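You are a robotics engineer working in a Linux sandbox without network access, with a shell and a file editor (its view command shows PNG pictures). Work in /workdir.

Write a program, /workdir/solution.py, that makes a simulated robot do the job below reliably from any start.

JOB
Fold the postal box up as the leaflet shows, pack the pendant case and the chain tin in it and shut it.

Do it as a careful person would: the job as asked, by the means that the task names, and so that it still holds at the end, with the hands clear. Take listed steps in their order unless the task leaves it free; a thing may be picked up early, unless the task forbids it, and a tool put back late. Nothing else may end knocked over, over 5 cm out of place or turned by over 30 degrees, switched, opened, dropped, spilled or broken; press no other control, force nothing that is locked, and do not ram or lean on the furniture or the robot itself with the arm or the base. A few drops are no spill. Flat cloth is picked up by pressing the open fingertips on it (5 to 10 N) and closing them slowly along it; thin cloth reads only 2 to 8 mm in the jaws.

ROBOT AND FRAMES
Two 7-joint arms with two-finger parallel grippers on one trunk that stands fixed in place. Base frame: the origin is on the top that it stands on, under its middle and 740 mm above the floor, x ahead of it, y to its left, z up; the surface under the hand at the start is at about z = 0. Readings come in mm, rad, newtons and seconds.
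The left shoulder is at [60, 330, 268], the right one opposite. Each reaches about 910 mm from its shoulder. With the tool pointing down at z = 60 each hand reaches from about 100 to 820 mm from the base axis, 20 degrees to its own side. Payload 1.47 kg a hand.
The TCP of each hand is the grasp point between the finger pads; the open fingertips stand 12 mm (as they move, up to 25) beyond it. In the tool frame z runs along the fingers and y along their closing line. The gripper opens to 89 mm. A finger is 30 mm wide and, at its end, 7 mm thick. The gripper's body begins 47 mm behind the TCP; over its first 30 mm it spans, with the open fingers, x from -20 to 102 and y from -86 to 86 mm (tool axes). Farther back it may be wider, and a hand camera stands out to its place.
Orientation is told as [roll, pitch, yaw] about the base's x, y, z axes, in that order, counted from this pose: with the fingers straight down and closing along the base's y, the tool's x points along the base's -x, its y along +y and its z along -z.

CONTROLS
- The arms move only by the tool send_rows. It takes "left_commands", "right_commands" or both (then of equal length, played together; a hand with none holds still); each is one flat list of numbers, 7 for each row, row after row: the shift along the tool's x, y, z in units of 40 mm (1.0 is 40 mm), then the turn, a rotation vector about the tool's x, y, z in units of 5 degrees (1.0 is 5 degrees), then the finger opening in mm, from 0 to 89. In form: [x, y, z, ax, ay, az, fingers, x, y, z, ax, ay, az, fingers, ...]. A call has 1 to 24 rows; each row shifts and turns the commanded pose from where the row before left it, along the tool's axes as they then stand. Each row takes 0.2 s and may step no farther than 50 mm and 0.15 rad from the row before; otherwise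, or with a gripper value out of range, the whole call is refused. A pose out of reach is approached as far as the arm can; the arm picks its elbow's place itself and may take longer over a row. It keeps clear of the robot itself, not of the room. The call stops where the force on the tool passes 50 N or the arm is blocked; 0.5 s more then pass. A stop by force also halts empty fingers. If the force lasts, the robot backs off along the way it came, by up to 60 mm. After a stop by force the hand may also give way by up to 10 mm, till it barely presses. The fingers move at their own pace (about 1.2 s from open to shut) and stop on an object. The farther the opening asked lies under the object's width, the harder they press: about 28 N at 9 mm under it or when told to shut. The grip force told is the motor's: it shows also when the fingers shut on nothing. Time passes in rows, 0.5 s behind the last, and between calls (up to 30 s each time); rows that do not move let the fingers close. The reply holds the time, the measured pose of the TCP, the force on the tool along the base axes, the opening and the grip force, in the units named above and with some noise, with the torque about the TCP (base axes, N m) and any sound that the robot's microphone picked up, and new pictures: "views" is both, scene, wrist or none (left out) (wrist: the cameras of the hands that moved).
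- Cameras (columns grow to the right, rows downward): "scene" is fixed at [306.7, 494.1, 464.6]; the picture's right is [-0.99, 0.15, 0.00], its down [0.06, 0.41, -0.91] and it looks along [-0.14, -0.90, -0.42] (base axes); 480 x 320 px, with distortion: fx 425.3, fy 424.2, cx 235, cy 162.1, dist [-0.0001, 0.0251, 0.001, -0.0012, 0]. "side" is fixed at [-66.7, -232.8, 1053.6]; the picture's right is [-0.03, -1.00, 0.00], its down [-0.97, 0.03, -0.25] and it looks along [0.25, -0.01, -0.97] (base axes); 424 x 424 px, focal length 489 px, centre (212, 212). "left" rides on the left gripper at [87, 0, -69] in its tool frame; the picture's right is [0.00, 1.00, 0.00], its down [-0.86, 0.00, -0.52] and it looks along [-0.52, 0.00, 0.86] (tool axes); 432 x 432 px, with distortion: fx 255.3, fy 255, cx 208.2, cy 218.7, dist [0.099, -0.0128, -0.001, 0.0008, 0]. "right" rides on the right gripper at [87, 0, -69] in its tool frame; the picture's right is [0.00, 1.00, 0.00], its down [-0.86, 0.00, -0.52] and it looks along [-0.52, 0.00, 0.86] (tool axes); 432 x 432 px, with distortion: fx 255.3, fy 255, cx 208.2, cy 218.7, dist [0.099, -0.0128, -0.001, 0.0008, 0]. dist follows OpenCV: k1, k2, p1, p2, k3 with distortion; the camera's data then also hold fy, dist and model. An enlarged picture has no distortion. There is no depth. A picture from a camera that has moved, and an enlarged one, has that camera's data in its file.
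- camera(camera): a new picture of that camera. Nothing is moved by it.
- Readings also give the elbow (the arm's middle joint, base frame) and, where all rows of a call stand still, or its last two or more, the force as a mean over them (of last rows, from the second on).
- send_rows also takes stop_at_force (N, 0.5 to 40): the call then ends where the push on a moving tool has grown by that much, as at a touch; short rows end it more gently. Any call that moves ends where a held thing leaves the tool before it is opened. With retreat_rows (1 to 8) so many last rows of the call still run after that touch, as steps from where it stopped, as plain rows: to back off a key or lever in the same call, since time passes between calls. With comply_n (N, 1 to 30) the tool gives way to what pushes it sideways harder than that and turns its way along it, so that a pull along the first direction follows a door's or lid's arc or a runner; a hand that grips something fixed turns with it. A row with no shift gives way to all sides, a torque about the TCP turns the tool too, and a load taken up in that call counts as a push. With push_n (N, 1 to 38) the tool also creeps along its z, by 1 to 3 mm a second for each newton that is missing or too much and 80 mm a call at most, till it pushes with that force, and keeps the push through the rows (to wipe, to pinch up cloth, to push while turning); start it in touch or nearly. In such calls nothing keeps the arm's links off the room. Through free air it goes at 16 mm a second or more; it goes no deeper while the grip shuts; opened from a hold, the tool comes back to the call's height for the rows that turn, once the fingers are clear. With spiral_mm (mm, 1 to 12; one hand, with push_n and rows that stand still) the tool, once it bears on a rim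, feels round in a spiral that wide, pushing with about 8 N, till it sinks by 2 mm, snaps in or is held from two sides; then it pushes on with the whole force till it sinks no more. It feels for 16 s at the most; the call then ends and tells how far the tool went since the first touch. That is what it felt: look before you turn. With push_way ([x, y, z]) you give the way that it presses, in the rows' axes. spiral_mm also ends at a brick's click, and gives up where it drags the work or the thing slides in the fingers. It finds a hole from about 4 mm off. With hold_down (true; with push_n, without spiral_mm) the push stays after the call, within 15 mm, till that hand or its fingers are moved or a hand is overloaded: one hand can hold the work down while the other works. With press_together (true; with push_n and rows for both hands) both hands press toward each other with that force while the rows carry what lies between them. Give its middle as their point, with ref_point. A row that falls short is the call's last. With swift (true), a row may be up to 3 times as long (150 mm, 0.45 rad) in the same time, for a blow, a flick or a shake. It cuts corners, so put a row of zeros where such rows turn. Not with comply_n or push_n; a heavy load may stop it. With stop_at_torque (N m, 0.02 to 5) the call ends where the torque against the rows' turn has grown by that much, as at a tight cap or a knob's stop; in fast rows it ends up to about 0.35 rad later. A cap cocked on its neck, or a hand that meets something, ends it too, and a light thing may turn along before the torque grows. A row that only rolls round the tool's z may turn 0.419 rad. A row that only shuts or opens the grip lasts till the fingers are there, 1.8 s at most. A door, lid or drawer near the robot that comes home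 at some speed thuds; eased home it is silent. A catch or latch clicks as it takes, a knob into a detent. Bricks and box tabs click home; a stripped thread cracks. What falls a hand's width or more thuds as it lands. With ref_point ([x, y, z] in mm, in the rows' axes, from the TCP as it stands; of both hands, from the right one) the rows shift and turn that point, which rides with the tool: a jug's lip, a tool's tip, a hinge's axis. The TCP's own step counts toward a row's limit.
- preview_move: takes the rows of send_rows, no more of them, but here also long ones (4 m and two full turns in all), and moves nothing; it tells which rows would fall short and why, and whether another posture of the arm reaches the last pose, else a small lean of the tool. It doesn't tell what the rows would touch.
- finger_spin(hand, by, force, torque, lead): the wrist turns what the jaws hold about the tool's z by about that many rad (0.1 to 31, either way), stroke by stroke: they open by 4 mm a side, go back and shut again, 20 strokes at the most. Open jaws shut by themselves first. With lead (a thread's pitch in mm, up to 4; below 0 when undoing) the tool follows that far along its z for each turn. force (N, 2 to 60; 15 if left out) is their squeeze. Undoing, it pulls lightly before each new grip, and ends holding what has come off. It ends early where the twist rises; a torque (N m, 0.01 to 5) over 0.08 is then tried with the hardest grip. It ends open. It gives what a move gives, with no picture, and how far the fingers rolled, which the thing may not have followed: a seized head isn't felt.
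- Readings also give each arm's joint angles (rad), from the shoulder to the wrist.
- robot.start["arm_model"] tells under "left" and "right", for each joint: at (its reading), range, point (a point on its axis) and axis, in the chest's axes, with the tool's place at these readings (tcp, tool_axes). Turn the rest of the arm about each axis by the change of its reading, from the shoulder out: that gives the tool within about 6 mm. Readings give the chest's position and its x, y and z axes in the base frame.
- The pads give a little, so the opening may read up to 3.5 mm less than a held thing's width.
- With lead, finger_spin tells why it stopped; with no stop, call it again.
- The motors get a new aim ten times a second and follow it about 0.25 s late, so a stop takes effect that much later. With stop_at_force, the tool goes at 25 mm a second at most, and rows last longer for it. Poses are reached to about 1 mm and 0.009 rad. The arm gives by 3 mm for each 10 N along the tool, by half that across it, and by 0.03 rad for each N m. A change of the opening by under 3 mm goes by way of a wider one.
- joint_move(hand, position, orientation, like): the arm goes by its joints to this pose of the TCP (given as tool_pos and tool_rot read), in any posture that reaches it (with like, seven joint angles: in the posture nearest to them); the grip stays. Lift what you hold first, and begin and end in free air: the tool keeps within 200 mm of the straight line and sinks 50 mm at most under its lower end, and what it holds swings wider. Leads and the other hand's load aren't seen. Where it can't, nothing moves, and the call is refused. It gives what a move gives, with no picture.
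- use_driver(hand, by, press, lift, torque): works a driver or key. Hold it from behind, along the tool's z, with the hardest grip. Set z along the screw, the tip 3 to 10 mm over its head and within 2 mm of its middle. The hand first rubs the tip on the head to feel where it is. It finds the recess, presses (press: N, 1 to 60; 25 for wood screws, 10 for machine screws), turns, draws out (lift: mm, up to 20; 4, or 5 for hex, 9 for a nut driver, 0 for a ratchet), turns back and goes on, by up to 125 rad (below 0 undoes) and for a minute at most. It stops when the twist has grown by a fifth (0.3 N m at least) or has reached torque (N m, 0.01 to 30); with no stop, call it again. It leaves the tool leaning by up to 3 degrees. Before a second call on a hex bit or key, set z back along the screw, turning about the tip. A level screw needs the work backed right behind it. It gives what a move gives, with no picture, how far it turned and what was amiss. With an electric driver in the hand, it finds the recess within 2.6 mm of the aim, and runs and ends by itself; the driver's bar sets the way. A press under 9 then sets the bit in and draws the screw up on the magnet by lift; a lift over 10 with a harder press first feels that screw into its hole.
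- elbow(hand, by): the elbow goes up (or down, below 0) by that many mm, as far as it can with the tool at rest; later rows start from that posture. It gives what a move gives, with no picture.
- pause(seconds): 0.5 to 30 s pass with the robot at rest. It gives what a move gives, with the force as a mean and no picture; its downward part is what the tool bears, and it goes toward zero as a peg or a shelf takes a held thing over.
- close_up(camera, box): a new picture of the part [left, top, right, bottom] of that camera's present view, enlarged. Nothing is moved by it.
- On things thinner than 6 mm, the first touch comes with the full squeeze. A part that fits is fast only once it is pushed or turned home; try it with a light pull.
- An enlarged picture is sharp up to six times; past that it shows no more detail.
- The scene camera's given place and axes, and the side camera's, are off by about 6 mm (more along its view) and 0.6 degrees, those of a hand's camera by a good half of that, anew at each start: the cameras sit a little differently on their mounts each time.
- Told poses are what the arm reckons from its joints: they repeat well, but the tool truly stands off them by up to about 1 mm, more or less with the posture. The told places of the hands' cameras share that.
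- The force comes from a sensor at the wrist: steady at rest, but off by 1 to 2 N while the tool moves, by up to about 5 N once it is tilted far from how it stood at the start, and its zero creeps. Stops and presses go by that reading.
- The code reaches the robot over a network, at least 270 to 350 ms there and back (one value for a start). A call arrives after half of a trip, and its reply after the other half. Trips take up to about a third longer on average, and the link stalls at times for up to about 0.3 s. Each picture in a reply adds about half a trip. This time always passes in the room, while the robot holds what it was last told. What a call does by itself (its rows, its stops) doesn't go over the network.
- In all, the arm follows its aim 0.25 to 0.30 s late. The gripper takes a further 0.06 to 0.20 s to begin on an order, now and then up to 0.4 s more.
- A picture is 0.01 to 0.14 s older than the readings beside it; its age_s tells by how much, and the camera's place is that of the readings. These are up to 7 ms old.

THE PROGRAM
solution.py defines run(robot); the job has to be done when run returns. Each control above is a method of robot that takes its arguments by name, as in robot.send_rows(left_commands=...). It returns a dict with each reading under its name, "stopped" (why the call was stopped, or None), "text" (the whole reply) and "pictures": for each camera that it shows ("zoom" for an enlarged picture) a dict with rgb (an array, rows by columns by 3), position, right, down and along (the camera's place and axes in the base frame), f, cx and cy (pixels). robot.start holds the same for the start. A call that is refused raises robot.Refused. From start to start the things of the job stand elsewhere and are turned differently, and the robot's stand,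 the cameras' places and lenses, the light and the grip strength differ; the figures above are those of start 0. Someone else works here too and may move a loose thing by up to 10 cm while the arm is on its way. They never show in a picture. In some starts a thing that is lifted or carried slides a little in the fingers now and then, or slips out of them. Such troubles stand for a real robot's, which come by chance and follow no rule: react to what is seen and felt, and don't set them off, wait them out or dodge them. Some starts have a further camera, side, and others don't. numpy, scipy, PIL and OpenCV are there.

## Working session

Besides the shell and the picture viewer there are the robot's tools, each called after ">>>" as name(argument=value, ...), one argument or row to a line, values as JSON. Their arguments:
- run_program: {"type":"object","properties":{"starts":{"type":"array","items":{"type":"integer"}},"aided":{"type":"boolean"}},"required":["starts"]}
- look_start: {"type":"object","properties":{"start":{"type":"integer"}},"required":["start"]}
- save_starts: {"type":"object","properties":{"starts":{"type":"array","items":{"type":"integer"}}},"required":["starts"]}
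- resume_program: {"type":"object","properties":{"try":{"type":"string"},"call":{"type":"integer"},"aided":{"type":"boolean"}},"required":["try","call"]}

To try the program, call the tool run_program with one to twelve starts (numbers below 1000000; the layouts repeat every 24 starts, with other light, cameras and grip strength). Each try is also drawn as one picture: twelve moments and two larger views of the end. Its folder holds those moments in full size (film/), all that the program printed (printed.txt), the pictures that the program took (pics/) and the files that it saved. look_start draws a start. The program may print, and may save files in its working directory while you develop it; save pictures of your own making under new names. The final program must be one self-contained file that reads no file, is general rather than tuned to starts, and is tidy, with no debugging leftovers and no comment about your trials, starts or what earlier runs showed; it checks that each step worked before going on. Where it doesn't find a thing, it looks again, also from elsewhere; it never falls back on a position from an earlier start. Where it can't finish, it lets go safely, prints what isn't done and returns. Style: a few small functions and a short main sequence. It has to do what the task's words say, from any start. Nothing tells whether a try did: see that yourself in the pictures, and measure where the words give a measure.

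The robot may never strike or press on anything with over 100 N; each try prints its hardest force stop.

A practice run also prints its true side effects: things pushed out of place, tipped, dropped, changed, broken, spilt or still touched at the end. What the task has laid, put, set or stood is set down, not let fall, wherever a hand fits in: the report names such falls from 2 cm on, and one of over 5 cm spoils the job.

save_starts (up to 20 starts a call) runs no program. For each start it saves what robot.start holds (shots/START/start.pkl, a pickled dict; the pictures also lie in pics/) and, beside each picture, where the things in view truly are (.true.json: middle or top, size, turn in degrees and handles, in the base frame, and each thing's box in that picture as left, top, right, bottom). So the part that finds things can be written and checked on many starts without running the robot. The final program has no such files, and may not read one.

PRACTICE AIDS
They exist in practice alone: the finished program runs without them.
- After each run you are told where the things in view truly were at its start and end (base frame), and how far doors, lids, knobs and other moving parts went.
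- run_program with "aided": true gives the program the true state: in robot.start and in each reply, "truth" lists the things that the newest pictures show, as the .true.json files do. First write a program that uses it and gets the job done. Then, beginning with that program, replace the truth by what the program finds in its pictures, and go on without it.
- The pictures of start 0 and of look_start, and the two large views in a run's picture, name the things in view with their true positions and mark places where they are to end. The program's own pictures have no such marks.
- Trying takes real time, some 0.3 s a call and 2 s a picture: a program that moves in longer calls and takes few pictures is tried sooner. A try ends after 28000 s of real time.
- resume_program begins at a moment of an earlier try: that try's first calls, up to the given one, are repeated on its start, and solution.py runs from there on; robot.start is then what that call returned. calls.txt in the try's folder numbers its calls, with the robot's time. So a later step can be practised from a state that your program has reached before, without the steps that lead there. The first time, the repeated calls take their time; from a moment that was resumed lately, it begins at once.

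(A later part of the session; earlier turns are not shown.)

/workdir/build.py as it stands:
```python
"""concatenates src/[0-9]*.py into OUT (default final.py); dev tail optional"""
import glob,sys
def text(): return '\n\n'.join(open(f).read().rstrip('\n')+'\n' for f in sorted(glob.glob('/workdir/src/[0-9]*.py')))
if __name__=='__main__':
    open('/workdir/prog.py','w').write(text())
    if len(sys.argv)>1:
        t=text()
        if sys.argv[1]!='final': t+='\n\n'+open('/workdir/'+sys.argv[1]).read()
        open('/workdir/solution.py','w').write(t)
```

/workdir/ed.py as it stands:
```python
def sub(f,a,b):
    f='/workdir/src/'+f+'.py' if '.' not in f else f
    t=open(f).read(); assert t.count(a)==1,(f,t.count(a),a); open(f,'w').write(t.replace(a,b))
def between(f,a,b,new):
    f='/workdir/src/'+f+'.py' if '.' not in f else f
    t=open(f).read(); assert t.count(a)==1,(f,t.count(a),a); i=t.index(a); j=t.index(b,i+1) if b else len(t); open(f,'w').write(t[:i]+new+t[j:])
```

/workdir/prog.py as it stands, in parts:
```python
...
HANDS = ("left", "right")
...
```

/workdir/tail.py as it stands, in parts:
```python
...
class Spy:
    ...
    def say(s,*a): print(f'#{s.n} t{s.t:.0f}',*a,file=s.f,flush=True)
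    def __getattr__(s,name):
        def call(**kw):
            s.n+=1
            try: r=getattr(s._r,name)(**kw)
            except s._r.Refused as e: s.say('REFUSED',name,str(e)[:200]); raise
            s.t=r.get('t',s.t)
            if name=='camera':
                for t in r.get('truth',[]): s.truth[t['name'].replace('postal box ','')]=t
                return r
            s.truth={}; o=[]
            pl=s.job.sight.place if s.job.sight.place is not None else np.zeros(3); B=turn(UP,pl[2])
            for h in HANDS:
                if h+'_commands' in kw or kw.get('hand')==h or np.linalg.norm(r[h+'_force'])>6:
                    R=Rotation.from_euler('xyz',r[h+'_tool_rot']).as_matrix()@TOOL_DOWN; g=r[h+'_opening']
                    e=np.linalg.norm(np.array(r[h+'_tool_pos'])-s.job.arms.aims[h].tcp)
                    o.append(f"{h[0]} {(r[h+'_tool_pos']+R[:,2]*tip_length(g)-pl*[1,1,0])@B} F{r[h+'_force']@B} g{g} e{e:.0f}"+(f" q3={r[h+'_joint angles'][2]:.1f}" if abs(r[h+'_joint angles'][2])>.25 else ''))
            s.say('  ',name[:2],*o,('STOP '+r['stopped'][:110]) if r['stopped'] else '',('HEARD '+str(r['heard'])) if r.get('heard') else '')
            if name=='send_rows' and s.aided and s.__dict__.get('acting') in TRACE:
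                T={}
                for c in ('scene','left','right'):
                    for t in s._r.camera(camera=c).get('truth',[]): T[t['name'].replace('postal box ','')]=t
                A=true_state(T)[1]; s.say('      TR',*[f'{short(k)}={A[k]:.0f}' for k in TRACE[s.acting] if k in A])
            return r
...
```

View /workdir/runs/056_start221/film.png

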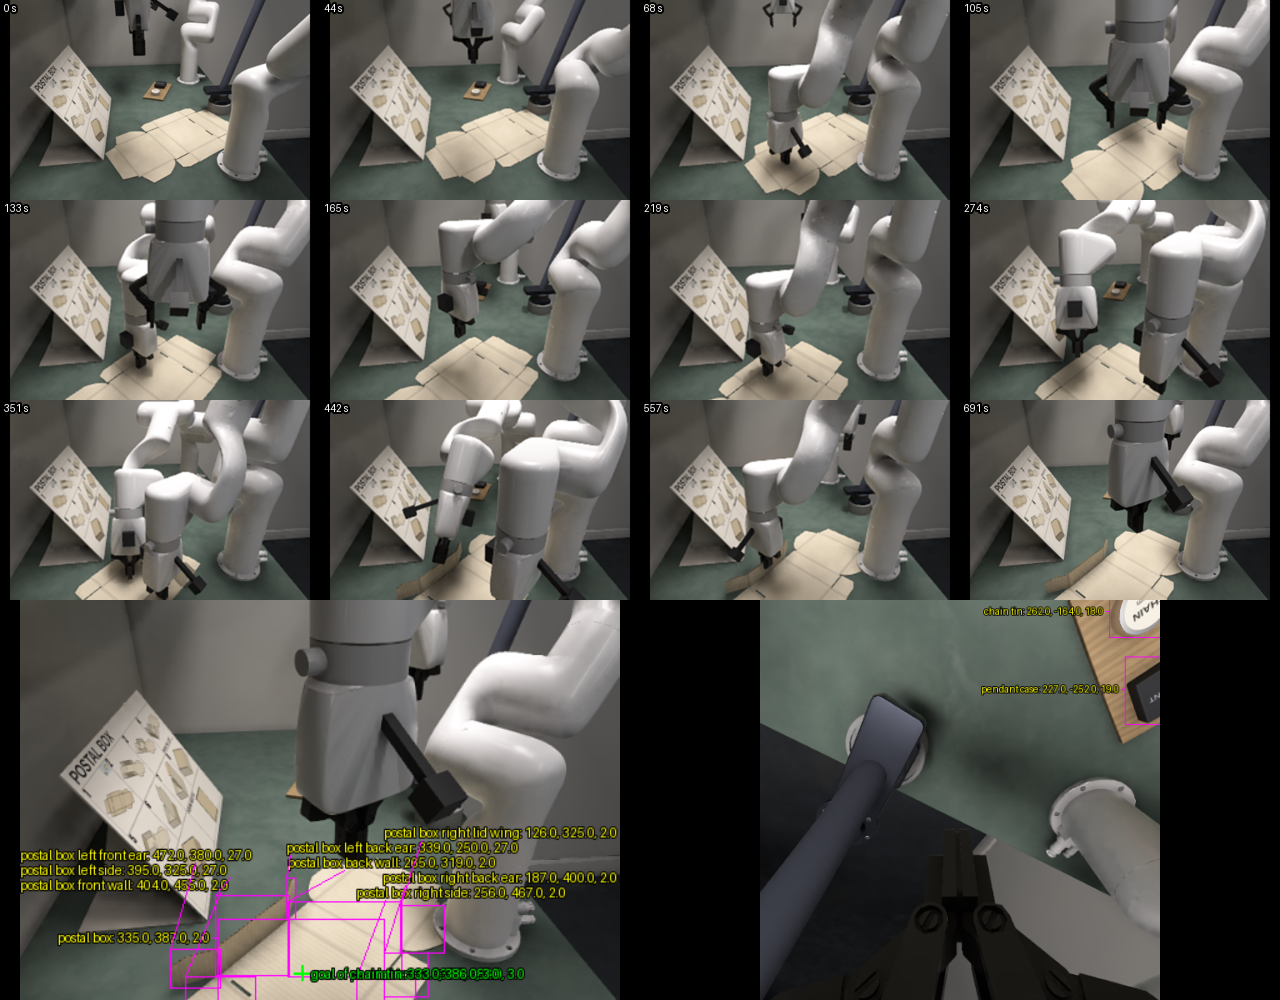

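```bash
cd /workdir; ls runs/056_start221 runs/056_start221/film; ls runs/056_start221/pics | wc -l; ls runs/056_start221/pics | tail -5; head -3 runs/056_start221/calls.txt; tail -3 runs/056_start221/calls.txt; cat runs/056_start221/pics/$(ls runs/056_start221/pics | grep json | tail -1)
```

```text
runs/056_start221:
calls.txt
film
film.png
pics
printed.txt
solution.py

runs/056_start221/film:
00_0s.png
01_44s.png
02_68s.png
03_105s.png
04_133s.png
05_165s.png
06_219s.png
07_274s.png
08_351s.png
09_442s.png
10_557s.png
11_691s.png
236
388_right.png
391_left.json
391_left.png
392_right.json
392_right.png
1 1.1 s send_rows
2 2.8 s joint_move
3 4.5 s joint_move
355 686.2 s joint_move
356 687.5 s joint_move
357 690.4 s joint_move
{"position": [462.2, 360.3, 201.1], "right": [-0.01, -0.9276, -0.3733], "down": [-0.8598, -0.1827, 0.477], "along": [-0.5106, 0.3257, -0.7957], "f": 255.3, "cx": 208.2, "cy": 218.7, "fy": 255.0, "dist": [0.099, -0.0128, -0.001, 0.0008, 0], "model": "radial", "age_s": 0.024}
```

```bash
cd /workdir && cat > e1.py <<'E'
from ed import *
sub('tail.py','''            if name=='send_rows' and s.aided and''','''            if r['stopped']: s.say('      AT',*[f"{h[0]} tcp{r[h+'_tool_pos']} rot{r[h+'_tool_rot']} q{r[h+'_joint angles']}" for h in HANDS],{k:np.round(v,2).tolist() for k,v in kw.items() if k in('position','like','left_commands','right_commands')})
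            if name=='send_rows' and s.aided and''')
E
python3 e1.py && python3 build.py tail.py
```

```text
(no output)
```

>>> run_program(
  starts=[221,219,220,214],
)

```text
start 221: the program ran to its end; ended at 1191 s after 572 calls; force stops 1, the hardest at 50 N; side effects: none; picture: runs/057_start221/film.png
truly, at the start (base frame, mm): postal box middle [176.0, 151.0, 2.0], turned -62.0 degrees; pendant case middle [227.0, -252.0, 19.0], turned 158.0 degrees; postal box inside top [178.0, 152.0, 3.0], turned -62.0 degrees; chain tin middle [262.0, -164.0, 18.0], turned 158.0 degrees; postal box right lid wing middle [394.0, 153.0, 2.0], turned to 0.0 degrees (shut 90.0, open 0.0); postal box lid middle [343.0, 241.0, 2.0], turned to 0.0 degrees (shut 90.0, open 0.0); order board middle [245.0, -208.0, 5.0], turned 158.0 degrees; postal box back wall middle [262.0, 197.0, 2.0], turned to -0.0 degrees (shut 90.0, open 0.0); postal box right back ear middle [315.0, 98.0, 2.0], turned to 0.0 degrees (shut 90.0, open 0.0); postal box leaflet middle [570.0, 59.0, 133.0], turned -89.0 degrees; postal box lid flap middle [420.0, 283.0, 2.0], turned to 0.0 degrees (shut 90.0, open 0.0); postal box left lid wing middle [297.0, 332.0, 2.0], turned to 0.0 degrees (shut 90.0, open 0.0); postal box right side middle [229.0, 52.0, 2.0], turned to -0.0 degrees (shut 90.0, open 0.0); postal box left back ear middle [208.0, 296.0, 2.0], turned to 0.0 degrees (shut 90.0, open 0.0); postal box left side middle [123.0, 250.0, 2.0], turned to -0.0 degrees (shut 90.0, open 0.0); postal box right front ear middle [144.0, 6.0, 2.0], turned to -0.0 degrees (shut 90.0, open 0.0)
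truly, at the end (base frame, mm): postal box middle [304.0, 349.0, 2.0], turned -180.0 degrees; pendant case middle [266.0, 348.0, 13.0], turned -90.0 degrees; postal box inside top [304.0, 347.0, 3.0], turned -180.0 degrees; chain tin middle [342.0, 347.0, 12.0], turned -52.0 degrees; postal box wall top middle [304.0, 418.0, 53.0], turned to 88.6 degrees (shut 90.0, open 0.0); postal box lid middle [304.0, 342.0, 52.0], turned to 92.9 degrees (shut 90.0, open 0.0); postal box lid flap middle [304.0, 410.0, 30.0], turned to 85.5 degrees (shut 90.0, open 0.0); postal box left front ear middle [361.0, 418.0, 27.0], turned to 89.6 degrees (shut 90.0, open 0.0); postal box inner wall middle [304.0, 414.0, 28.0], turned to 91.9 degrees (shut 90.0, open 0.0); postal box front wall middle [304.0, 421.0, 27.0], turned to 89.5 degrees (shut 90.0, open 0.0); postal box left lid wing middle [384.0, 345.0, 33.0], turned to 94.7 degrees (shut 90.0, open 0.0); postal box left side middle [390.0, 349.0, 27.0], turned to 89.8 degrees (shut 90.0, open 0.0); postal box right front ear middle [246.0, 417.0, 27.0], turned to 89.6 degrees (shut 90.0, open 0.0); postal box right lid wing middle [224.0, 345.0, 33.0], turned to 96.0 degrees (shut 90.0, open 0.0); postal box left back ear middle [362.0, 281.0, 27.0], turned to 89.5 degrees (shut 90.0, open 0.0); postal box right side middle [217.0, 349.0, 27.0], turned to 89.8 degrees (shut 90.0, open 0.0)
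truly, parts that move: postal box right lid wing turns from 90 (shut) to 0 (open) degrees: 0 at the start, 0 to 171.1 on the way, 96 at the end; postal box lid turns from 90 (shut) to 0 (open) degrees: 0 at the start, -0.1 to 92.9 on the way, 92.9 at the end; postal box back wall turns from 90 (shut) to 0 (open) degrees: -0 at the start, -0.9 to 90.5 on the way, 87.5 at the end; postal box right back ear turns from 90 (shut) to 0 (open) degrees: 0 at the start, -60.4 to 165.3 on the way, 89.4 at the end; postal box lid flap turns from 90 (shut) to 0 (open) degrees: 0 at the start, -2.9 to 99.3 on the way, 85.5 at the end; postal box left lid wing turns from 90 (shut) to 0 (open) degrees: 0 at the start, 0 to 167.9 on the way, 94.7 at the end; postal box right side turns from 90 (shut) to 0 (open) degrees: -0 at the start, -0 to 155.3 on the way, 89.8 at the end; postal box left back ear turns from 90 (shut) to 0 (open) degrees: 0 at the start, -57.1 to 166.1 on the way, 89.5 at the end
anew: stopped in row 4 (left hand): the force on the tool passed its limit at 50 N (the readings are from after the stop); the commanded pose is now the measured one

start 219: the program ran to its end; ended at 256 s after 126 calls; force stops 0; side effects: none; picture: runs/057_start219/film.png
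truly, at the start (base frame, mm): postal box middle [176.0, 117.0, 2.0], turned -77.0 degrees; pendant case middle [174.0, -179.0, 19.0], turned 121.0 degrees; postal box inside top [178.0, 117.0, 3.0], turned -77.0 degrees; chain tin middle [255.0, -130.0, 18.0], turned 121.0 degrees; postal box leaflet middle [573.0, 54.0, 133.0], turned -94.0 degrees; postal box lid flap middle [446.0, 177.0, 2.0], turned to 0.0 degrees (shut 90.0, open 0.0); postal box lid middle [361.0, 158.0, 2.0], turned to 0.0 degrees (shut 90.0, open 0.0); postal box left lid wing middle [342.0, 258.0, 2.0], turned to 0.0 degrees (shut 90.0, open 0.0); postal box right lid wing middle [386.0, 60.0, 2.0], turned to 0.0 degrees (shut 90.0, open 0.0); postal box back wall middle [271.0, 138.0, 2.0], turned to -0.0 degrees (shut 90.0, open 0.0); postal box right back ear middle [295.0, 29.0, 2.0], turned to 0.0 degrees (shut 90.0, open 0.0); order board middle [215.0, -155.0, 5.0], turned 121.0 degrees; postal box left back ear middle [246.0, 247.0, 2.0], turned to 0.0 degrees (shut 90.0, open 0.0); postal box right side middle [201.0, 7.0, 2.0], turned to -0.0 degrees (shut 90.0, open 0.0); postal box left side middle [152.0, 226.0, 2.0], turned to -0.0 degrees (shut 90.0, open 0.0); postal box right front ear middle [105.0, -14.0, 2.0], turned to -0.0 degrees (shut 90.0, open 0.0)
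truly, at the end (base frame, mm): postal box middle [354.0, 397.0, 2.0], turned -54.0 degrees; pendant case middle [174.0, -179.0, 19.0], turned 121.0 degrees; postal box inside top [355.0, 398.0, 3.0], turned -54.0 degrees; chain tin middle [255.0, -130.0, 18.0], turned 121.0 degrees; postal box right side middle [404.0, 327.0, 27.0], turned to 89.8 degrees (shut 90.0, open 0.0); postal box right front ear middle [335.0, 261.0, 27.0], turned to -25.8 degrees (shut 90.0, open 0.0); postal box right back ear middle [488.0, 371.0, 27.0], turned to -25.8 degrees (shut 90.0, open 0.0); postal box left side middle [288.0, 488.0, 2.0], turned to 0.2 degrees (shut 90.0, open 0.0); postal box front wall middle [275.0, 340.0, 2.0], turned to 0.0 degrees (shut 90.0, open 0.0); postal box back wall middle [433.0, 454.0, 2.0], turned to -0.0 degrees (shut 90.0, open 0.0); postal box left front ear middle [209.0, 431.0, 2.0], turned to 0.1 degrees (shut 90.0, open 0.0); postal box left back ear middle [367.0, 544.0, 2.0], turned to 0.2 degrees (shut 90.0, open 0.0); postal box wall top middle [251.0, 323.0, 2.0], turned to -0.0 degrees (shut 90.0, open 0.0); postal box inner wall middle [228.0, 307.0, 2.0], turned to -0.0 degrees (shut 90.0, open 0.0); polishing cloth middle [336.0, 696.0, 17.0], its own corners [[271.0, 756.0, 12.0], [249.0, 683.0, 10.0], [399.0, 676.0, 1.0], [387.0, 793.0, 1.0]], 25% lying open; postal box lid middle [508.0, 507.0, 2.0], turned to 0.0 degrees (shut 90.0, open 0.0)
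truly, parts that move: postal box lid flap turns from 90 (shut) to 0 (open) degrees: 0 at the start, 0 to 0 on the way, 0 at the end; postal box lid turns from 90 (shut) to 0 (open) degrees: 0 at the start, -0.1 to 0 on the way, 0 at the end; postal box left lid wing turns from 90 (shut) to 0 (open) degrees: 0 at the start, 0 to 0.2 on the way, 0.2 at the end; postal box right lid wing turns from 90 (shut) to 0 (open) degrees: 0 at the start, 0 to 0 on the way, 0 at the end; postal box back wall turns from 90 (shut) to 0 (open) degrees: -0 at the start, -0.1 to 0.2 on the way, -0 at the end; postal box right back ear turns from 90 (shut) to 0 (open) degrees: 0 at the start, -50.1 to 0 on the way, -25.8 at the end; postal box left back ear turns from 90 (shut) to 0 (open) degrees: 0 at the start, 0 to 0.3 on the way, 0.2 at the end; postal box right side turns from 90 (shut) to 0 (open) degrees: -0 at the start, -0 to 152.2 on the way, 89.8 at the end
anew: stopped in row 4 (right hand): the arm was blocked (hand on something outside); the commanded pose is now the measured one
anew: stopped in row 4 (right hand): the arm was blocked; the commanded pose is now the measured one
anew: stopped in row 4 (right hand): the arm was blocked; the commanded pose is now the measured one
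anew: stopped in row 4 (right hand): the arm was blocked (hand on something outside); the commanded pose is now the measured one
giving up, dev limit; not done: left side, right front ear, right back ear, left front ear, left back ear, front wall, inner wall, back wall, right wing, left wing, flap, pendant case, chain tin, lid, lid's edge

start 220: the program ran to its end; ended at 1116 s after 526 calls; force stops 0; side effects: none; picture: runs/057_start220/film.png
truly, at the start (base frame, mm): postal box middle [172.0, 146.0, 2.0], turned -87.0 degrees; pendant case middle [214.0, -80.0, 19.0], turned 68.0 degrees; postal box inside top [174.0, 146.0, 3.0], turned -87.0 degrees; chain tin middle [301.0, -115.0, 18.0], turned 68.0 degrees; postal box leaflet middle [595.0, 167.0, 133.0], turned -90.0 degrees; postal box right lid wing middle [369.0, 55.0, 2.0], turned to 0.0 degrees (shut 90.0, open 0.0); postal box left lid wing middle [359.0, 257.0, 2.0], turned to 0.0 degrees (shut 90.0, open 0.0); order board middle [258.0, -97.0, 5.0], turned 68.0 degrees; postal box right back ear middle [274.0, 39.0, 2.0], turned to 0.0 degrees (shut 90.0, open 0.0); postal box lid flap middle [448.0, 161.0, 2.0], turned to 0.0 degrees (shut 90.0, open 0.0); postal box lid middle [361.0, 156.0, 2.0], turned to 0.0 degrees (shut 90.0, open 0.0); postal box left back ear middle [263.0, 263.0, 2.0], turned to 0.0 degrees (shut 90.0, open 0.0); postal box right side middle [178.0, 34.0, 2.0], turned to -0.0 degrees (shut 90.0, open 0.0); postal box back wall middle [269.0, 151.0, 2.0], turned to -0.0 degrees (shut 90.0, open 0.0); postal box right front ear middle [80.0, 29.0, 2.0], turned to -0.0 degrees (shut 90.0, open 0.0)
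truly, at the end (base frame, mm): postal box middle [260.0, 190.0, 2.0], turned -14.0 degrees; pendant case middle [299.0, 181.0, 13.0], turned 76.0 degrees; postal box inside top [260.0, 191.0, 3.0], turned -14.0 degrees; postal box back wall middle [277.0, 260.0, 27.0], turned to 87.6 degrees (shut 90.0, open 0.0); postal box right back ear middle [332.0, 243.0, 27.0], turned to 89.5 degrees (shut 90.0, open 0.0); postal box lid middle [262.0, 197.0, 52.0], turned to 92.7 degrees (shut 90.0, open 0.0); postal box left back ear middle [220.0, 270.0, 27.0], turned to 89.5 degrees (shut 90.0, open 0.0); postal box right lid wing middle [339.0, 175.0, 33.0], turned to 95.2 degrees (shut 90.0, open 0.0); order board middle [258.0, -97.0, 5.0], turned 68.0 degrees; postal box right side middle [344.0, 169.0, 27.0], turned to 89.9 degrees (shut 90.0, open 0.0); postal box left lid wing middle [183.0, 213.0, 33.0], turned to 95.9 degrees (shut 90.0, open 0.0); postal box left side middle [176.0, 210.0, 27.0], turned to 89.8 degrees (shut 90.0, open 0.0); postal box wall top middle [244.0, 123.0, 52.0], turned to 94.3 degrees (shut 90.0, open 0.0); postal box lid flap middle [246.0, 131.0, 31.0], turned to 87.0 degrees (shut 90.0, open 0.0); postal box inner wall middle [245.0, 127.0, 27.0], turned to 84.9 degrees (shut 90.0, open 0.0); postal box right front ear middle [299.0, 110.0, 27.0], turned to 89.6 degrees (shut 90.0, open 0.0)
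truly, parts that move: postal box right lid wing turns from 90 (shut) to 0 (open) degrees: 0 at the start, 0 to 169.1 on the way, 95.2 at the end; postal box left lid wing turns from 90 (shut) to 0 (open) degrees: 0 at the start, 0 to 169.9 on the way, 95.9 at the end; postal box right back ear turns from 90 (shut) to 0 (open) degrees: 0 at the start, -59.2 to 166.8 on the way, 89.5 at the end; postal box lid flap turns from 90 (shut) to 0 (open) degrees: 0 at the start, -3.4 to 100.9 on the way, 87 at the end; postal box lid turns from 90 (shut) to 0 (open) degrees: 0 at the start, -0.2 to 92.7 on the way, 92.7 at the end; postal box left back ear turns from 90 (shut) to 0 (open) degrees: 0 at the start, -55.8 to 162.6 on the way, 89.5 at the end; postal box right side turns from 90 (shut) to 0 (open) degrees: -0 at the start, -0 to 154.9 on the way, 89.9 at the end; postal box back wall turns from 90 (shut) to 0 (open) degrees: -0 at the start, -0.8 to 90.5 on the way, 87.6 at the end

start 214: the program ran to its end; ended at 1379 s after 657 calls; force stops 0; side effects: none; picture: runs/057_start214/film.png
truly, at the start (base frame, mm): postal box middle [168.0, 151.0, 2.0], turned -90.0 degrees; pendant case middle [86.0, -155.0, 19.0], turned 75.0 degrees; postal box inside top [170.0, 151.0, 3.0], turned -90.0 degrees; chain tin middle [177.0, -180.0, 18.0], turned 75.0 degrees; postal box leaflet middle [574.0, 122.0, 133.0], turned -100.0 degrees; postal box left lid wing middle [361.0, 251.0, 2.0], turned to 0.0 degrees (shut 90.0, open 0.0); postal box lid middle [358.0, 150.0, 2.0], turned to 0.0 degrees (shut 90.0, open 0.0); postal box lid flap middle [445.0, 150.0, 2.0], turned to 0.0 degrees (shut 90.0, open 0.0); postal box left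 back ear middle [266.0, 262.0, 2.0], turned to 0.0 degrees (shut 90.0, open 0.0); postal box back wall middle [266.0, 150.0, 2.0], turned to -0.0 degrees (shut 90.0, open 0.0); postal box right lid wing middle [360.0, 49.0, 2.0], turned to 0.0 degrees (shut 90.0, open 0.0); postal box left side middle [169.0, 263.0, 2.0], turned to -0.0 degrees (shut 90.0, open 0.0); postal box right back ear middle [264.0, 38.0, 2.0], turned to 0.0 degrees (shut 90.0, open 0.0); postal box right side middle [168.0, 39.0, 2.0], turned to -0.0 degrees (shut 90.0, open 0.0); order board middle [131.0, -167.0, 5.0], turned 75.0 degrees; postal box left front ear middle [71.0, 263.0, 2.0], turned to -0.0 degrees (shut 90.0, open 0.0)
truly, at the end (base frame, mm): postal box middle [263.0, 80.0, 2.0], turned 179.0 degrees; pendant case middle [224.0, 78.0, 13.0], turned 95.0 degrees; postal box inside top [263.0, 78.0, 3.0], turned 179.0 degrees; chain tin middle [304.0, 76.0, 12.0], turned 74.0 degrees; postal box wall top middle [264.0, 148.0, 53.0], turned to 90.3 degrees (shut 90.0, open 0.0); postal box lid middle [263.0, 72.0, 52.0], turned to 92.6 degrees (shut 90.0, open 0.0); postal box lid flap middle [264.0, 140.0, 31.0], turned to 87.1 degrees (shut 90.0, open 0.0); postal box inner wall middle [264.0, 144.0, 27.0], turned to 89.0 degrees (shut 90.0, open 0.0); postal box front wall middle [264.0, 151.0, 27.0], turned to 89.4 degrees (shut 90.0, open 0.0); postal box left front ear middle [321.0, 147.0, 27.0], turned to 89.6 degrees (shut 90.0, open 0.0); postal box right front ear middle [206.0, 149.0, 27.0], turned to 89.6 degrees (shut 90.0, open 0.0); postal box left lid wing middle [345.0, 75.0, 33.0], turned to 91.4 degrees (shut 90.0, open 0.0); postal box right lid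 wing middle [183.0, 76.0, 33.0], turned to 95.0 degrees (shut 90.0, open 0.0); postal box left side middle [350.0, 79.0, 27.0], turned to 89.9 degrees (shut 90.0, open 0.0); postal box right side middle [176.0, 80.0, 27.0], turned to 89.3 degrees (shut 90.0, open 0.0); postal box back wall middle [262.0, 7.0, 27.0], turned to 87.5 degrees (shut 90.0, open 0.0)
truly, parts that move: postal box left lid wing turns from 90 (shut) to 0 (open) degrees: 0 at the start, 0 to 169.9 on the way, 91.4 at the end; postal box lid turns from 90 (shut) to 0 (open) degrees: 0 at the start, -0.2 to 92.6 on the way, 92.6 at the end; postal box lid flap turns from 90 (shut) to 0 (open) degrees: 0 at the start, -4.4 to 103.5 on the way, 87.1 at the end; postal box left back ear turns from 90 (shut) to 0 (open) degrees: 0 at the start, -59.5 to 165.8 on the way, 89.4 at the end; postal box back wall turns from 90 (shut) to 0 (open) degrees: -0 at the start, -1 to 90.5 on the way, 87.5 at the end; postal box right lid wing turns from 90 (shut) to 0 (open) degrees: 0 at the start, 0 to 168.4 on the way, 95 at the end; postal box left side turns from 90 (shut) to 0 (open) degrees: -0 at the start, -0 to 155 on the way, 89.9 at the end; postal box right back ear turns from 90 (shut) to 0 (open) degrees: 0 at the start, -61 to 162.4 on the way, 89.4 at the end
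anew: there is no free way for the arms
anew: there is no free way for the arms
anew: there is no free way for the arms
```

```bash
cd /workdir; grep -B9 -A2 "STOP" runs/057_start219/log.txt | grep -v "^--" | cut -c1-420 | head -70; echo ======; grep -B8 -A2 "STOP" runs/057_start221/log.txt | cut -c1-520; echo =====; grep -B5 -A3 "!!" runs/057_start214/log.txt | cut -c1-220
```

```text
#56 t120 SNAP ['left side']
#57 t123    se l [ 86.8   1.8 114.4] F[ 0.4 -0.3  0.3] g0.0 e0 q3=-0.5  
#58 t125    jo l [-162.3   35.1  115.4] F[ 0.3 -0.3  0.2] g0.0 e252  
#59 t128    jo r [ 43.5  35.4 114.9] F[-0.1 -0.1  0.4] g0.0 e577  
#61 t128 LOOK 2 ok [355.7 396.3 -46.9] err  agree 240 3 
#61 t128 ACT fold_side {'side': -1} left {'lean': 25, 'toward': -85, 'distance': 130, 'camera': 0, 'along': 35}
#62 t131    se r [ 43.6  35.1 115.1] F[-0.4 -0.2  0.1] g0.0 e0  
#63 t133    se r [43.9 35.1 13.2] F[-0.1 -0.4 -0.1] g0.0 e0  
#64 t136    se r [43.7 34.7  2.3] F[ 1.3 -1.8 21.4] g0.0 e25  
#65 t138    se r [43.3 34.6  3.8] F[ 0.7 -2.8  5. ] g0.0 e40 STOP stopped in row 4 (right hand): the arm was blocked (hand on something outside); the commanded pose is now the  
#65 t138       AT l tcp[268.2, 537.8, 139.8] rot[0.0, 0.0, -0.824] q[-0.778, -0.492, -0.005, 2.772, -0.005, 0.862, 1.538] r tcp[402.7, 379.8, 25.5] rot[-0.491, -0.035, 2.328] q[1.197, 1.122, -0.094, 1.073, -0.173, 0.49, 2.133] {'right_commands': [-0.0, 0.06, 0.06, 0.0, 0.0, 0.0, 0.0, -0.0, 0.06, 0.06, 0.0, 0.0, 0.0, 0.0, -0.0, 0.06, 0.06, 0.0, 0.0, 0.0, 0.0, -0.0, 0.06, 0.06, 0.0, 0.0, 0.0, 0.0]}
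#65 t138 !! Upset stopped in row 4 (right hand): the arm was blocked (hand on something outside); the commanded pose is now the measured one
#68 t141 LOOK 2 ok [355.5 396.5 -46.9] err  agree 235 5 ls=0/nan lfe=0/nan lbe=0/nan
#68 t141 SNAP ['left side']
#69 t145    jo l [-161.5    0.1  115.2] F[ 0.3  0.  -0.2] g0.0 e33  
#70 t146    jo r [ 21.2  -0.6 114.4] F[-0.4 -0.6  0. ] g0.0 e34  
#72 t146 LOOK 2 ok [355.2 396.2 -46.9] err  agree 210 4 
#72 t146 ACT fold_side {'side': -1} left {'lean': 22, 'toward': -45, 'distance': 108, 'camera': 0, 'along': 0}
#73 t149    se r [ 21.4   0.1 114.6] F[-0.3 -0.6  0. ] g0.0 e0  
#74 t151    se r [21.3 -0.5 15.9] F[-0.2 -0.4  0.1] g0.0 e1  
#75 t154    se r [21.5 -0.7  5.4] F[ 2.  -2.4 22.6] g0.0 e25  
#76 t156    se r [21.7 -1.   6.5] F[-0.5 -0.5  1.8] g0.0 e37 STOP stopped in row 4 (right hand): the arm was blocked; the commanded pose is now the measured one 
#76 t156       AT l tcp[245.2, 514.5, 139.9] rot[0.0, 0.002, -0.815] q[-0.78, -0.641, -0.002, 2.868, -0.003, 0.915, 1.546] r tcp[368.2, 369.6, 28.9] rot[-0.33, -0.271, 2.369] q[1.121, 1.038, 0.024, 1.18, 0.227, 0.532, 1.773] {'right_commands': [0.01, 0.05, 0.06, 0.0, 0.0, 0.0, 0.0, 0.01, 0.05, 0.06, 0.0, 0.0, 0.0, 0.0, 0.01, 0.05, 0.06, 0.0, 0.0, 0.0, 0.0, 0.01, 0.05, 0.06, 0.0, 0.0, 0.0, 0.0]}
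#76 t156 !! Upset stopped in row 4 (right hand): the arm was blocked; the commanded pose is now the measured one
#79 t159 LOOK 2 ok [355.3 396.2 -46.9] err  agree 207 4 ls=0/nan lfe=0/nan lbe=0/nan
#79 t159 SNAP ['left side']
#80 t162    jo l [-161.1   -0.2  115.4] F[ 0.6 -0.1  0.3] g0.0 e1  
#81 t164    jo r [ 43.4   0.  116. ] F[-0.1 -0.3 -0.1] g0.0 e22  
#83 t164 LOOK 2 ok [355.2 396.2 -46.9] err  agree 217 5 
#83 t164 ACT fold_side {'side': -1} left {'lean': 22, 'toward': -45, 'distance': 130, 'camera': 0, 'along': 0}
#84 t168    se r [ 43.5   0.1 114.9] F[-0.5 -0.2  0. ] g0.0 e0  
#85 t170    se r [43.3 -0.6 16.4] F[-0.1 -0.3 -0.1] g0.0 e1  
#86 t172    se r [43.4 -0.5  5.1] F[ 2.4 -2.3 21.6] g0.0 e24  
#87 t174    se r [43.4 -0.4  7. ] F[ 0.2 -2.1  3.7] g0.0 e39 STOP stopped in row 4 (right hand): the arm was blocked; the commanded pose is now the measured one 
#87 t174       AT l tcp[245.0, 513.6, 140.0] rot[0.0, 0.002, -0.815] q[-0.778, -0.646, -0.002, 2.869, -0.003, 0.916, 1.546] r tcp[383.5, 354.3, 29.5] rot[-0.325, -0.267, 2.372] q[1.089, 1.012, 0.028, 1.222, 0.244, 0.529, 1.723] {'right_commands': [0.01, 0.05, 0.06, 0.0, 0.0, 0.0, 0.0, 0.01, 0.05, 0.06, 0.0, 0.0, 0.0, 0.0, 0.01, 0.05, 0.06, 0.0, 0.0, 0.0, 0.0, 0.01, 0.05, 0.06, 0.0, 0.0, 0.0, 0.0]}
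#87 t174 !! Upset stopped in row 4 (right hand): the arm was blocked; the commanded pose is now the measured one
#90 t177 LOOK 2 ok [355.1 396.2 -46.9] err  agree 220 6 ls=0/nan lfe=0/nan lbe=0/nan
#90 t177 SNAP ['left side']
#91 t181    jo l [-161.    -0.2  115.4] F[ 0.6 -0.   0.1] g0.0 e0  
#92 t182    jo r [ 43.8  -0.2 114.7] F[-0.4 -0.2 -0.3] g0.0 e6  
#94 t182 LOOK 2 ok [355.  396.2 -46.8] err  agree 256 7 
#94 t182 ACT fold_side {'side': -1} left {'lean': 25, 'toward': -85, 'distance': 130, 'camera': 0, 'along': 0}
#95 t185    se r [ 43.5  -0.1 114.6] F[-0.4 -0.1 -0.4] g0.0 e0  
#96 t187    se r [44.  -0.1 13.2] F[-0.3 -0.6  0. ] g0.0 e1  
#97 t190    se r [43.8 -0.2  2.3] F[ 3.  -1.7 21.5] g0.0 e24  
#98 t192    se r [43.2 -0.8  3.4] F[-0.1 -2.   3.5] g0.0 e37 STOP stopped in row 4 (right hand): the arm was blocked (hand on something outside); the commanded pose is now the  
#98 t192       AT l tcp[245.0, 513.6, 140.0] rot[0.0, 0.002, -0.815] q[-0.778, -0.646, -0.002, 2.869, -0.003, 0.916, 1.546] r tcp[376.2, 355.6, 25.2] rot[-0.482, -0.037, 2.33] q[1.225, 0.988, -0.098, 1.321, -0.223, 0.389, 2.199] {'right_commands': [0.01, 0.06, 0.05, 0.0, 0.0, 0.0, 0.0, 0.01, 0.06, 0.05, 0.0, 0.0, 0.0, 0.0, 0.01, 0.06, 0.05, 0.0, 0.0, 0.0, 0.0, 0.01, 0.06, 0.05, 0.0, 0.0, 0.0, 0.0]}
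#98 t192 !! Upset stopped in row 4 (right hand): the arm was blocked (hand on something outside); the commanded pose is now the measured one
#114 t229 SNAP ['left side']
#115 t232    se l [ 87.4   0.2 114.1] F[ 0.4 -0.1  0. ] g0.0 e0  
#116 t238    jo l [-161.8   -0.   114.7] F[0.6 0.5 0. ] g0.0 e249  
#117 t241    jo r [ 21.3  -0.1 114.9] F[-0.5 -0.7 -0.3] g0.0 e520  
#119 t241 LOOK 2 ok [354.1 395.5 306. ] err  agree 215 1 
#119 t241 ACT fold_side {'side': -1} left {'lean': 22, 'toward': -45, 'distance': 108, 'camera': 0, 'along': 0}
#120 t243    se r [ 21.3  -0.1 114.8] F[-0.3 -0.  -0.1] g0.0 e0  
#121 t245    se r [21.6 -0.1 15.6] F[-0.8 -0.2 -0.4] g0.0 e0  
#122 t248    se r [21.7 -0.7  5.6] F[ 2.  -1.1 21.4] g0.0 e25  
#123 t250    se r [21.5 -0.8  6.6] F[ 0.2 -0.8  1.8] g0.0 e37 STOP stopped in row 4 (right hand): the arm was blocked; the commanded pose is now the measured one 
#123 t250       AT l tcp[258.5, 527.9, 139.1] rot[0.0, 0.0, -0.941] q[-0.789, -0.552, 0.005, 2.815, 0.005, 0.878, 1.414] r tcp[363.8, 367.8, 29.0] rot[-0.328, -0.272, 2.244] q[1.134, 1.014, 0.021, 1.232, 0.138, 0.485, 1.976] {'right_commands': [0.02, 0.04, 0.06, 0.0, 0.0, 0.0, 0.0, 0.02, 0.04, 0.06, 0.0, 0.0, 0.0, 0.0, 0.02, 0.04, 0.06, 0.0, 0.0, 0.0, 0.0, 0.02, 0.04, 0.06, 0.0, 0.0, 0.0, 0.0]}
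#123 t250 !! Upset stopped in row 4 (right hand): the arm was blocked; the commanded pose is now the measured one
======
#63 t115    jo l [-99.5  62.  249.9] F[ 0.1 -0.1  0. ] g0.0 e230  
#64 t117    jo l [ 65.1   0.4 115. ] F[ 0.2 -0.4 -0.4] g0.0 e222  
#66 t117 LOOK 2 ok [300.4 345.  -52.4] err  agree 228 4 
#66 t117 ACT drag {} left {'pose': array([65.,  0.,  3.]), 'places': array([-21.1,  55.2,  -0. ])}
#67 t119    se l [ 65.2  -0.3 115. ] F[ 0.3  0.1 -0.1] g0.0 e0  
#68 t121    se l [64.4 -0.2 10.1] F[ 0.3 -0.2  0.1] g0.0 e1  
#69 t123    se l [64.5 -0.   2.9] F[-0.1 -0.2  4.3] g0.0 e3  
#70 t124    se l [64.5 -0.   2.7] F[-0.8 -0.8  9.6] g0.0 e5  
#71 t125    se l [63.2  7.3  2.8] F[-0.2  0.1  0.3] g0.0 e52 STOP stopped in row 4 (left hand): the force on the tool passed its limit at 50 N (the readings are from after the  
#71 t125       AT l tcp[344.6, 299.4, 27.4] rot[-0.002, -0.002, 0.656] q[0.157, -0.133, -0.056, 2.902, -0.023, 0.368, -2.363] r tcp[310.0, -230.0, 330.1] rot[0.0, 0.0, 1.571] q[0.337, -0.719, 0.028, 2.358, 0.019, 1.503, 1.929] {'left_commands': [-0.07, -0.02, -0.03, 0.0, 0.0, 0.0, 0.0, -0.18, 0.02, 0.0, 0.0, 0.0, 0.0, 0.0, -0.18, 0.02, 0.0, 0.0, 0.0, 0.0, 0.0, -0.18, 0.02, 0.0, 0.0, 0.0, 0.0, 0.0, -0.18, 0.02, 0.0, 0.0, 0.0, 0.0, 0.0, -0.18, 0.02, 0.0, 0.0, 0.0, 0.0, 0.0, -0.18, 0.02, 0.0, 0.0, 0.0, 0.0, 0.0, -0.18
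#71 t125 !! Upset stopped in row 4 (left hand): the force on the tool passed its limit at 50 N (the readings are from after the stop); the commanded pose is now the measured one
--
#266 t533    se l [ 0.1 35.4 10.6] F[ 0.3  3.1 32.2] g0.0 e13  
#267 t534    se l [ 0.1 35.4 10.6] F[ 0.5  2.9 32.1] g0.0 e13 r [  -0.1 -205.8  150.6] F[-0.  -0.4 -0.1] g50.4 e1  
#268 t536    se l [ 0.1 35.4 10.6] F[ 0.6  2.8 32.4] g0.0 e13 r [   0.2 -206.3   49.4] F[0. 0. 0.] g50.4 e0  
#269 t541    se l [ 0.2 35.3 10.6] F[ 0.5  2.8 32.1] g0.0 e13 r [   0.  -132.9   62.1] F[-0.1 -0.7  0.2] g50.1 e0  
#270 t547    se l [ 0.2 35.2 10.6] F[ 0.6  2.7 32.2] g0.0 e13 r [  0.5 -55.7  42.2] F[1.4 0.6 2.9] g44.5 e2  
#271 t548    se l [ 0.2 35.2 10.6] F[ 0.4  2.6 32.2] g0.0 e13 r [  0.6 -56.8  36.6] F[0.5 0.4 2.9] g44.5 e2  
#272 t550    se l [-0.5  7.6 11.3] F[ 0.  -0.6  1.7] g0.0 e1  
#273 t552    se l [-0.3  7.3 10.6] F[-1.2  0.7 26.4] g0.0 e9  
#274 t554    se r [  0.7 -59.3  27.2] F[ 1.2 -2.9 -1. ] g33.3 e18 STOP stopped in row 6 (right hand): the held thing left the tool; the commanded pose is now the measured one 
#274 t554       AT l tcp[281.9, 349.4, 31.3] rot[0.01, -0.609, -1.321] q[-0.515, -0.192, -0.003, 2.976, 0.923, 0.768, 0.494] r tcp[304.2, 267.9, 51.7] rot[-0.124, -0.002, -2.892] q[1.304, 0.74, -0.178, 1.536, 0.276, 0.794, 0.74] {'right_commands': [0.0, 0.0, 0.06, -0.33, 0.0, 0.0, 37.0, -0.0, 0.0, 0.06, -0.33, 0.0, -0.0, 37.0, 0.0, 0.0, 0.06, -0.33, 0.0, 0.0, 37.0, 0.0, 0.0, 0.06, -0.33, -0.0, -0.0, 33.0, -0.0, 0.0, 0.06, -0.33, 0.0, -0.0, 33.0, 0.0, -0.0, 0.06, -0.33, 0.0, 0.0, 33.0, -0.0, -0.03, 0.12, -0.4, -0.0,
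#275 t556    se l [ 0.1  8.  10.5] F[-3.8  4.3 31.7] g0.0 e10 r [  2.4 -60.2  13.8] F[ 1.  -6.   6.4] g30.8 e5  
--
#484 t1024    se l [-367.3  509.5   23.4] F[ 0.4 -0.2  0. ] g54.3 e0  
#485 t1025    se l [-366.7  508.9   79.9] F[ 0.2  0.1 -1.1] g54.0 e1  
#486 t1028    jo l [-41.1 193.7 252.5] F[-0.1 -0.1 -0.9] g54.0 e477  
#487 t1030    jo l [38.9  2.  84.7] F[-0.3 -0.  -0.5] g54.0 e272  
#489 t1030 LOOK 2 ok [422.8 347.8 486.3] err  agree 68 0 
#489 t1030 ACT set_down {} left {'spot': (38, 2), 'floor': 3.0, 'width': 54, 'lean': -28, 'camera': 180}
#490 t1032    se l [38.   1.6 84.9] F[-0.7  0.3 -0.7] g54.0 e0  
#491 t1034    se l [38.2  1.7 36.4] F[-0.4 -0.2 -0.6] g54.0 e1  
#492 t1036    se l [37.6  1.9 17.1] F[-0.8  0.6  0.8] g54.0 e9 STOP stopped in row 7 (left hand): the force on the tool changed by as much as was asked; the commanded pose now li 
#492 t1036       AT l tcp[392.9, 385.4, 36.6] rot[0.003, 0.49, 2.208] q[-0.307, -0.01, -0.01, 2.744, 1.119, 0.522, -2.274] r tcp[325.1, -329.9, 274.4] rot[0.004, 0.002, 0.841] q[-0.033, -0.75, 0.024, 2.534, 0.017, 1.361, 2.281] {'left_commands': [-0.05, -0.0, 0.09, -0.0, 0.0, -0.0, 0.0, -0.05, -0.0, 0.09, -0.0, 0.0, -0.0, 0.0, -0.05, -0.0, 0.09, -0.0, 0.0, -0.0, 0.0, -0.05, -0.0, 0.09, -0.0, 0.0, -0.0, 0.0, -0.05, -0.0, 0.09, -0.0, 0.0, -0.0, 0.0, -0.05, -0.0, 0.09, -0.0, 0.0, -0.0, 0.0, -0.05, -0.0, 0.09, -0.0, 0.
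#493 t1038    se l [39.   1.9 19.6] F[-0.3  0.4 -0.1] g68.0 e0  
--
#507 t1062    se l [-319.4  431.1   80.2] F[ 0.3  0.  -1. ] g47.9 e0  
#508 t1065    jo l [-42.4 196.7 251.3] F[-0.2  0.  -0.5] g47.9 e401  
#509 t1067    jo l [ 43.6  89.8 251.4] F[ 0.1  0.3 -0.5] g47.9 e138  
#510 t1069    jo l [-37.2   2.3  84.5] F[ 0.   0.  -0.6] g47.9 e205  
#512 t1069 LOOK 2 ok [423.1 349.1 486.2] err  agree 46 0 
#512 t1069 ACT set_down {} left {'spot': (-38, 2), 'floor': 3.0, 'width': 49, 'lean': 12, 'camera': -30}
#513 t1071    se l [-38.3   1.7  84.3] F[-0.1 -0.1 -0.5] g47.9 e1  
#514 t1073    se l [-38.1   2.7  31.7] F[-0.3  0.5 -0.5] g47.9 e1  
#515 t1075    se l [-38.4   2.3  13.2] F[-0.1  0.6  0.3] g47.9 e9 STOP stopped in row 7 (left hand): the force on the tool changed by as much as was asked; the commanded pose now li 
#515 t1075       AT l tcp[443.4, 321.6, 36.0] rot[0.002, -0.208, -1.466] q[0.0, 0.113, -0.035, 2.56, 0.459, 0.494, 1.234] r tcp[325.1, -329.9, 274.4] rot[0.004, 0.002, 0.841] q[-0.033, -0.75, 0.024, 2.534, 0.017, 1.361, 2.279] {'left_commands': [0.02, 0.0, 0.1, 0.0, 0.0, -0.0, 0.0, 0.02, 0.0, 0.1, 0.0, 0.0, -0.0, 0.0, 0.02, 0.0, 0.1, 0.0, 0.0, -0.0, 0.0, 0.02, 0.0, 0.1, 0.0, 0.0, -0.0, 0.0, 0.02, 0.0, 0.1, 0.0, 0.0, -0.0, 0.0, 0.02, 0.0, 0.1, 0.0, 0.0, -0.0, 0.0, 0.02, 0.0, 0.1, 0.0, 0.0, -0.0, 0.0]}
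#516 t1076    se l [-37.8   2.   16. ] F[-0.6  0.4 -0.4] g62.7 e0  
--
#547 t1146    se l [  0.7 -56.4  61.6] F[ 0.3  0.3 24.2] g0.0 e10 r [-0.6 45.5 90.8] F[-0.6  0.4  1.4] g80.4 e1  
#548 t1151    se l [   0.2 -132.3  115.4] F[-0.2  0.3 -0.3] g0.0 e1  
#549 t1153    se r [ 1.  44.9 59.7] F[0.1 0.3 1.7] g80.4 e1  
#550 t1155    se l [ -0.  -97.2 100.8] F[-0.2  0.6 -0.2] g0.0 e1  
#551 t1157    se l [  0.8 -81.4  75. ] F[-0.5 -1.8  0.7] g0.0 e1  
#552 t1159    se l [  0.8 -69.2  69.8] F[-0.3 -2.8  0.9] g0.0 e1 r [ 0.3 45.8 59.6] F[-0.1  2.8  0.3] g80.9 e2  
#553 t1162    se l [  0.8 -71.1  63.1] F[ 0.8 -3.5 -1.1] g0.0 e1 r [-0.9 44.3 57.2] F[-1.1  4.2  1.8] g81.2 e2  
#554 t1163    se l [  0.8 -73.5  62.4] F[ 0.2 -2.6 -0.2] g0.0 e1 r [-0.1 41.5 54.6] F[0.3 4.  3.5] g80.1 e2  
#555 t1164    se l [  1.5 -77.2  63.6] F[ 0.2 -0.1  0. ] g0.0 e18 r [ 0.  40.7 52.8] F[-0.6 -0.   0.8] g79.2 e1 STOP stopped in row 3 (right hand): the held thing left the tool; the commanded pose is now the measured one 
#555 t1164       AT l tcp[304.3, 431.7, 87.4] rot[-0.002, -0.26, -1.594] q[-0.651, -0.344, 0.117, 2.817, 0.349, 0.841, 0.747] r tcp[307.4, 300.3, 66.3] rot[-0.499, -0.278, -3.021] q[1.073, 0.747, 0.016, 1.55, 0.782, 0.714, 0.464] {'right_commands': [0.02, -0.0, 0.01, -0.38, -0.0, 0.12, 80.0, 0.0, 0.0, 0.0, 0.0, 0.0, 0.0, 80.0, 0.0, 0.0, 0.0, 0.0, 0.0, 0.0, 80.0, 0.0, 0.0, 0.0, 0.0, 0.0, 0.0, 80.0, 0.0, 0.0, 0.0, 0.0, 0.0, 0.0, 80.0, 0.0, 0.0, 0.0, 0.0, 0.0, 0.0, 80.0], 'left_commands': [0.09, 0.0, -0.03, -0.0, 0.0,
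#556 t1166    se l [ -0.7 -95.   66.1] F[ 0.1  0.3 -0.2] g0.0 e1 r [-0.1 40.6 52.7] F[ 0.  -0.6  2.3] g79.5 e1  
=====
#155 t294    se l [ -3.5 -37.   31.1] F[-0.9 -0.4  0.5] g44.8 e0  
#156 t295    se l [ -3.6 -37.1 114.7] F[-0.6 -0.3  0.4] g44.8 e1  
#158 t295 LOOK 2 ok [284.4 364.2 -52.1] err  agree 110 2 
#158 t295 SNAP ['right side']
#159 t298    se l [-86.   -1.  113.6] F[-0.6 -0.1  0.4] g0.0 e1  
#159 t298 !! Upset there is no free way for the arms
#161 t298 LOOK 2 ok [284.8 364.5 -52.1] err  agree 119 0 
#161 t298 SNAP ['right side']
#161 t298 !! Upset there is no free way for the arms
#163 t298 LOOK 2 ok [284.7 364.5 -52.1] err  agree 118 0 
#163 t298 SNAP ['right side']
#163 t298 !! Upset there is no free way for the arms
#165 t298 LOOK 2 ok [284.7 364.4 -52.1] err  agree 118 0 
#165 t298 SNAP ['right side']
#166 t309    jo l [-42.9 -35.2 114.9] F[-0.7 -0.3  0.9] g0.0 e52  
```

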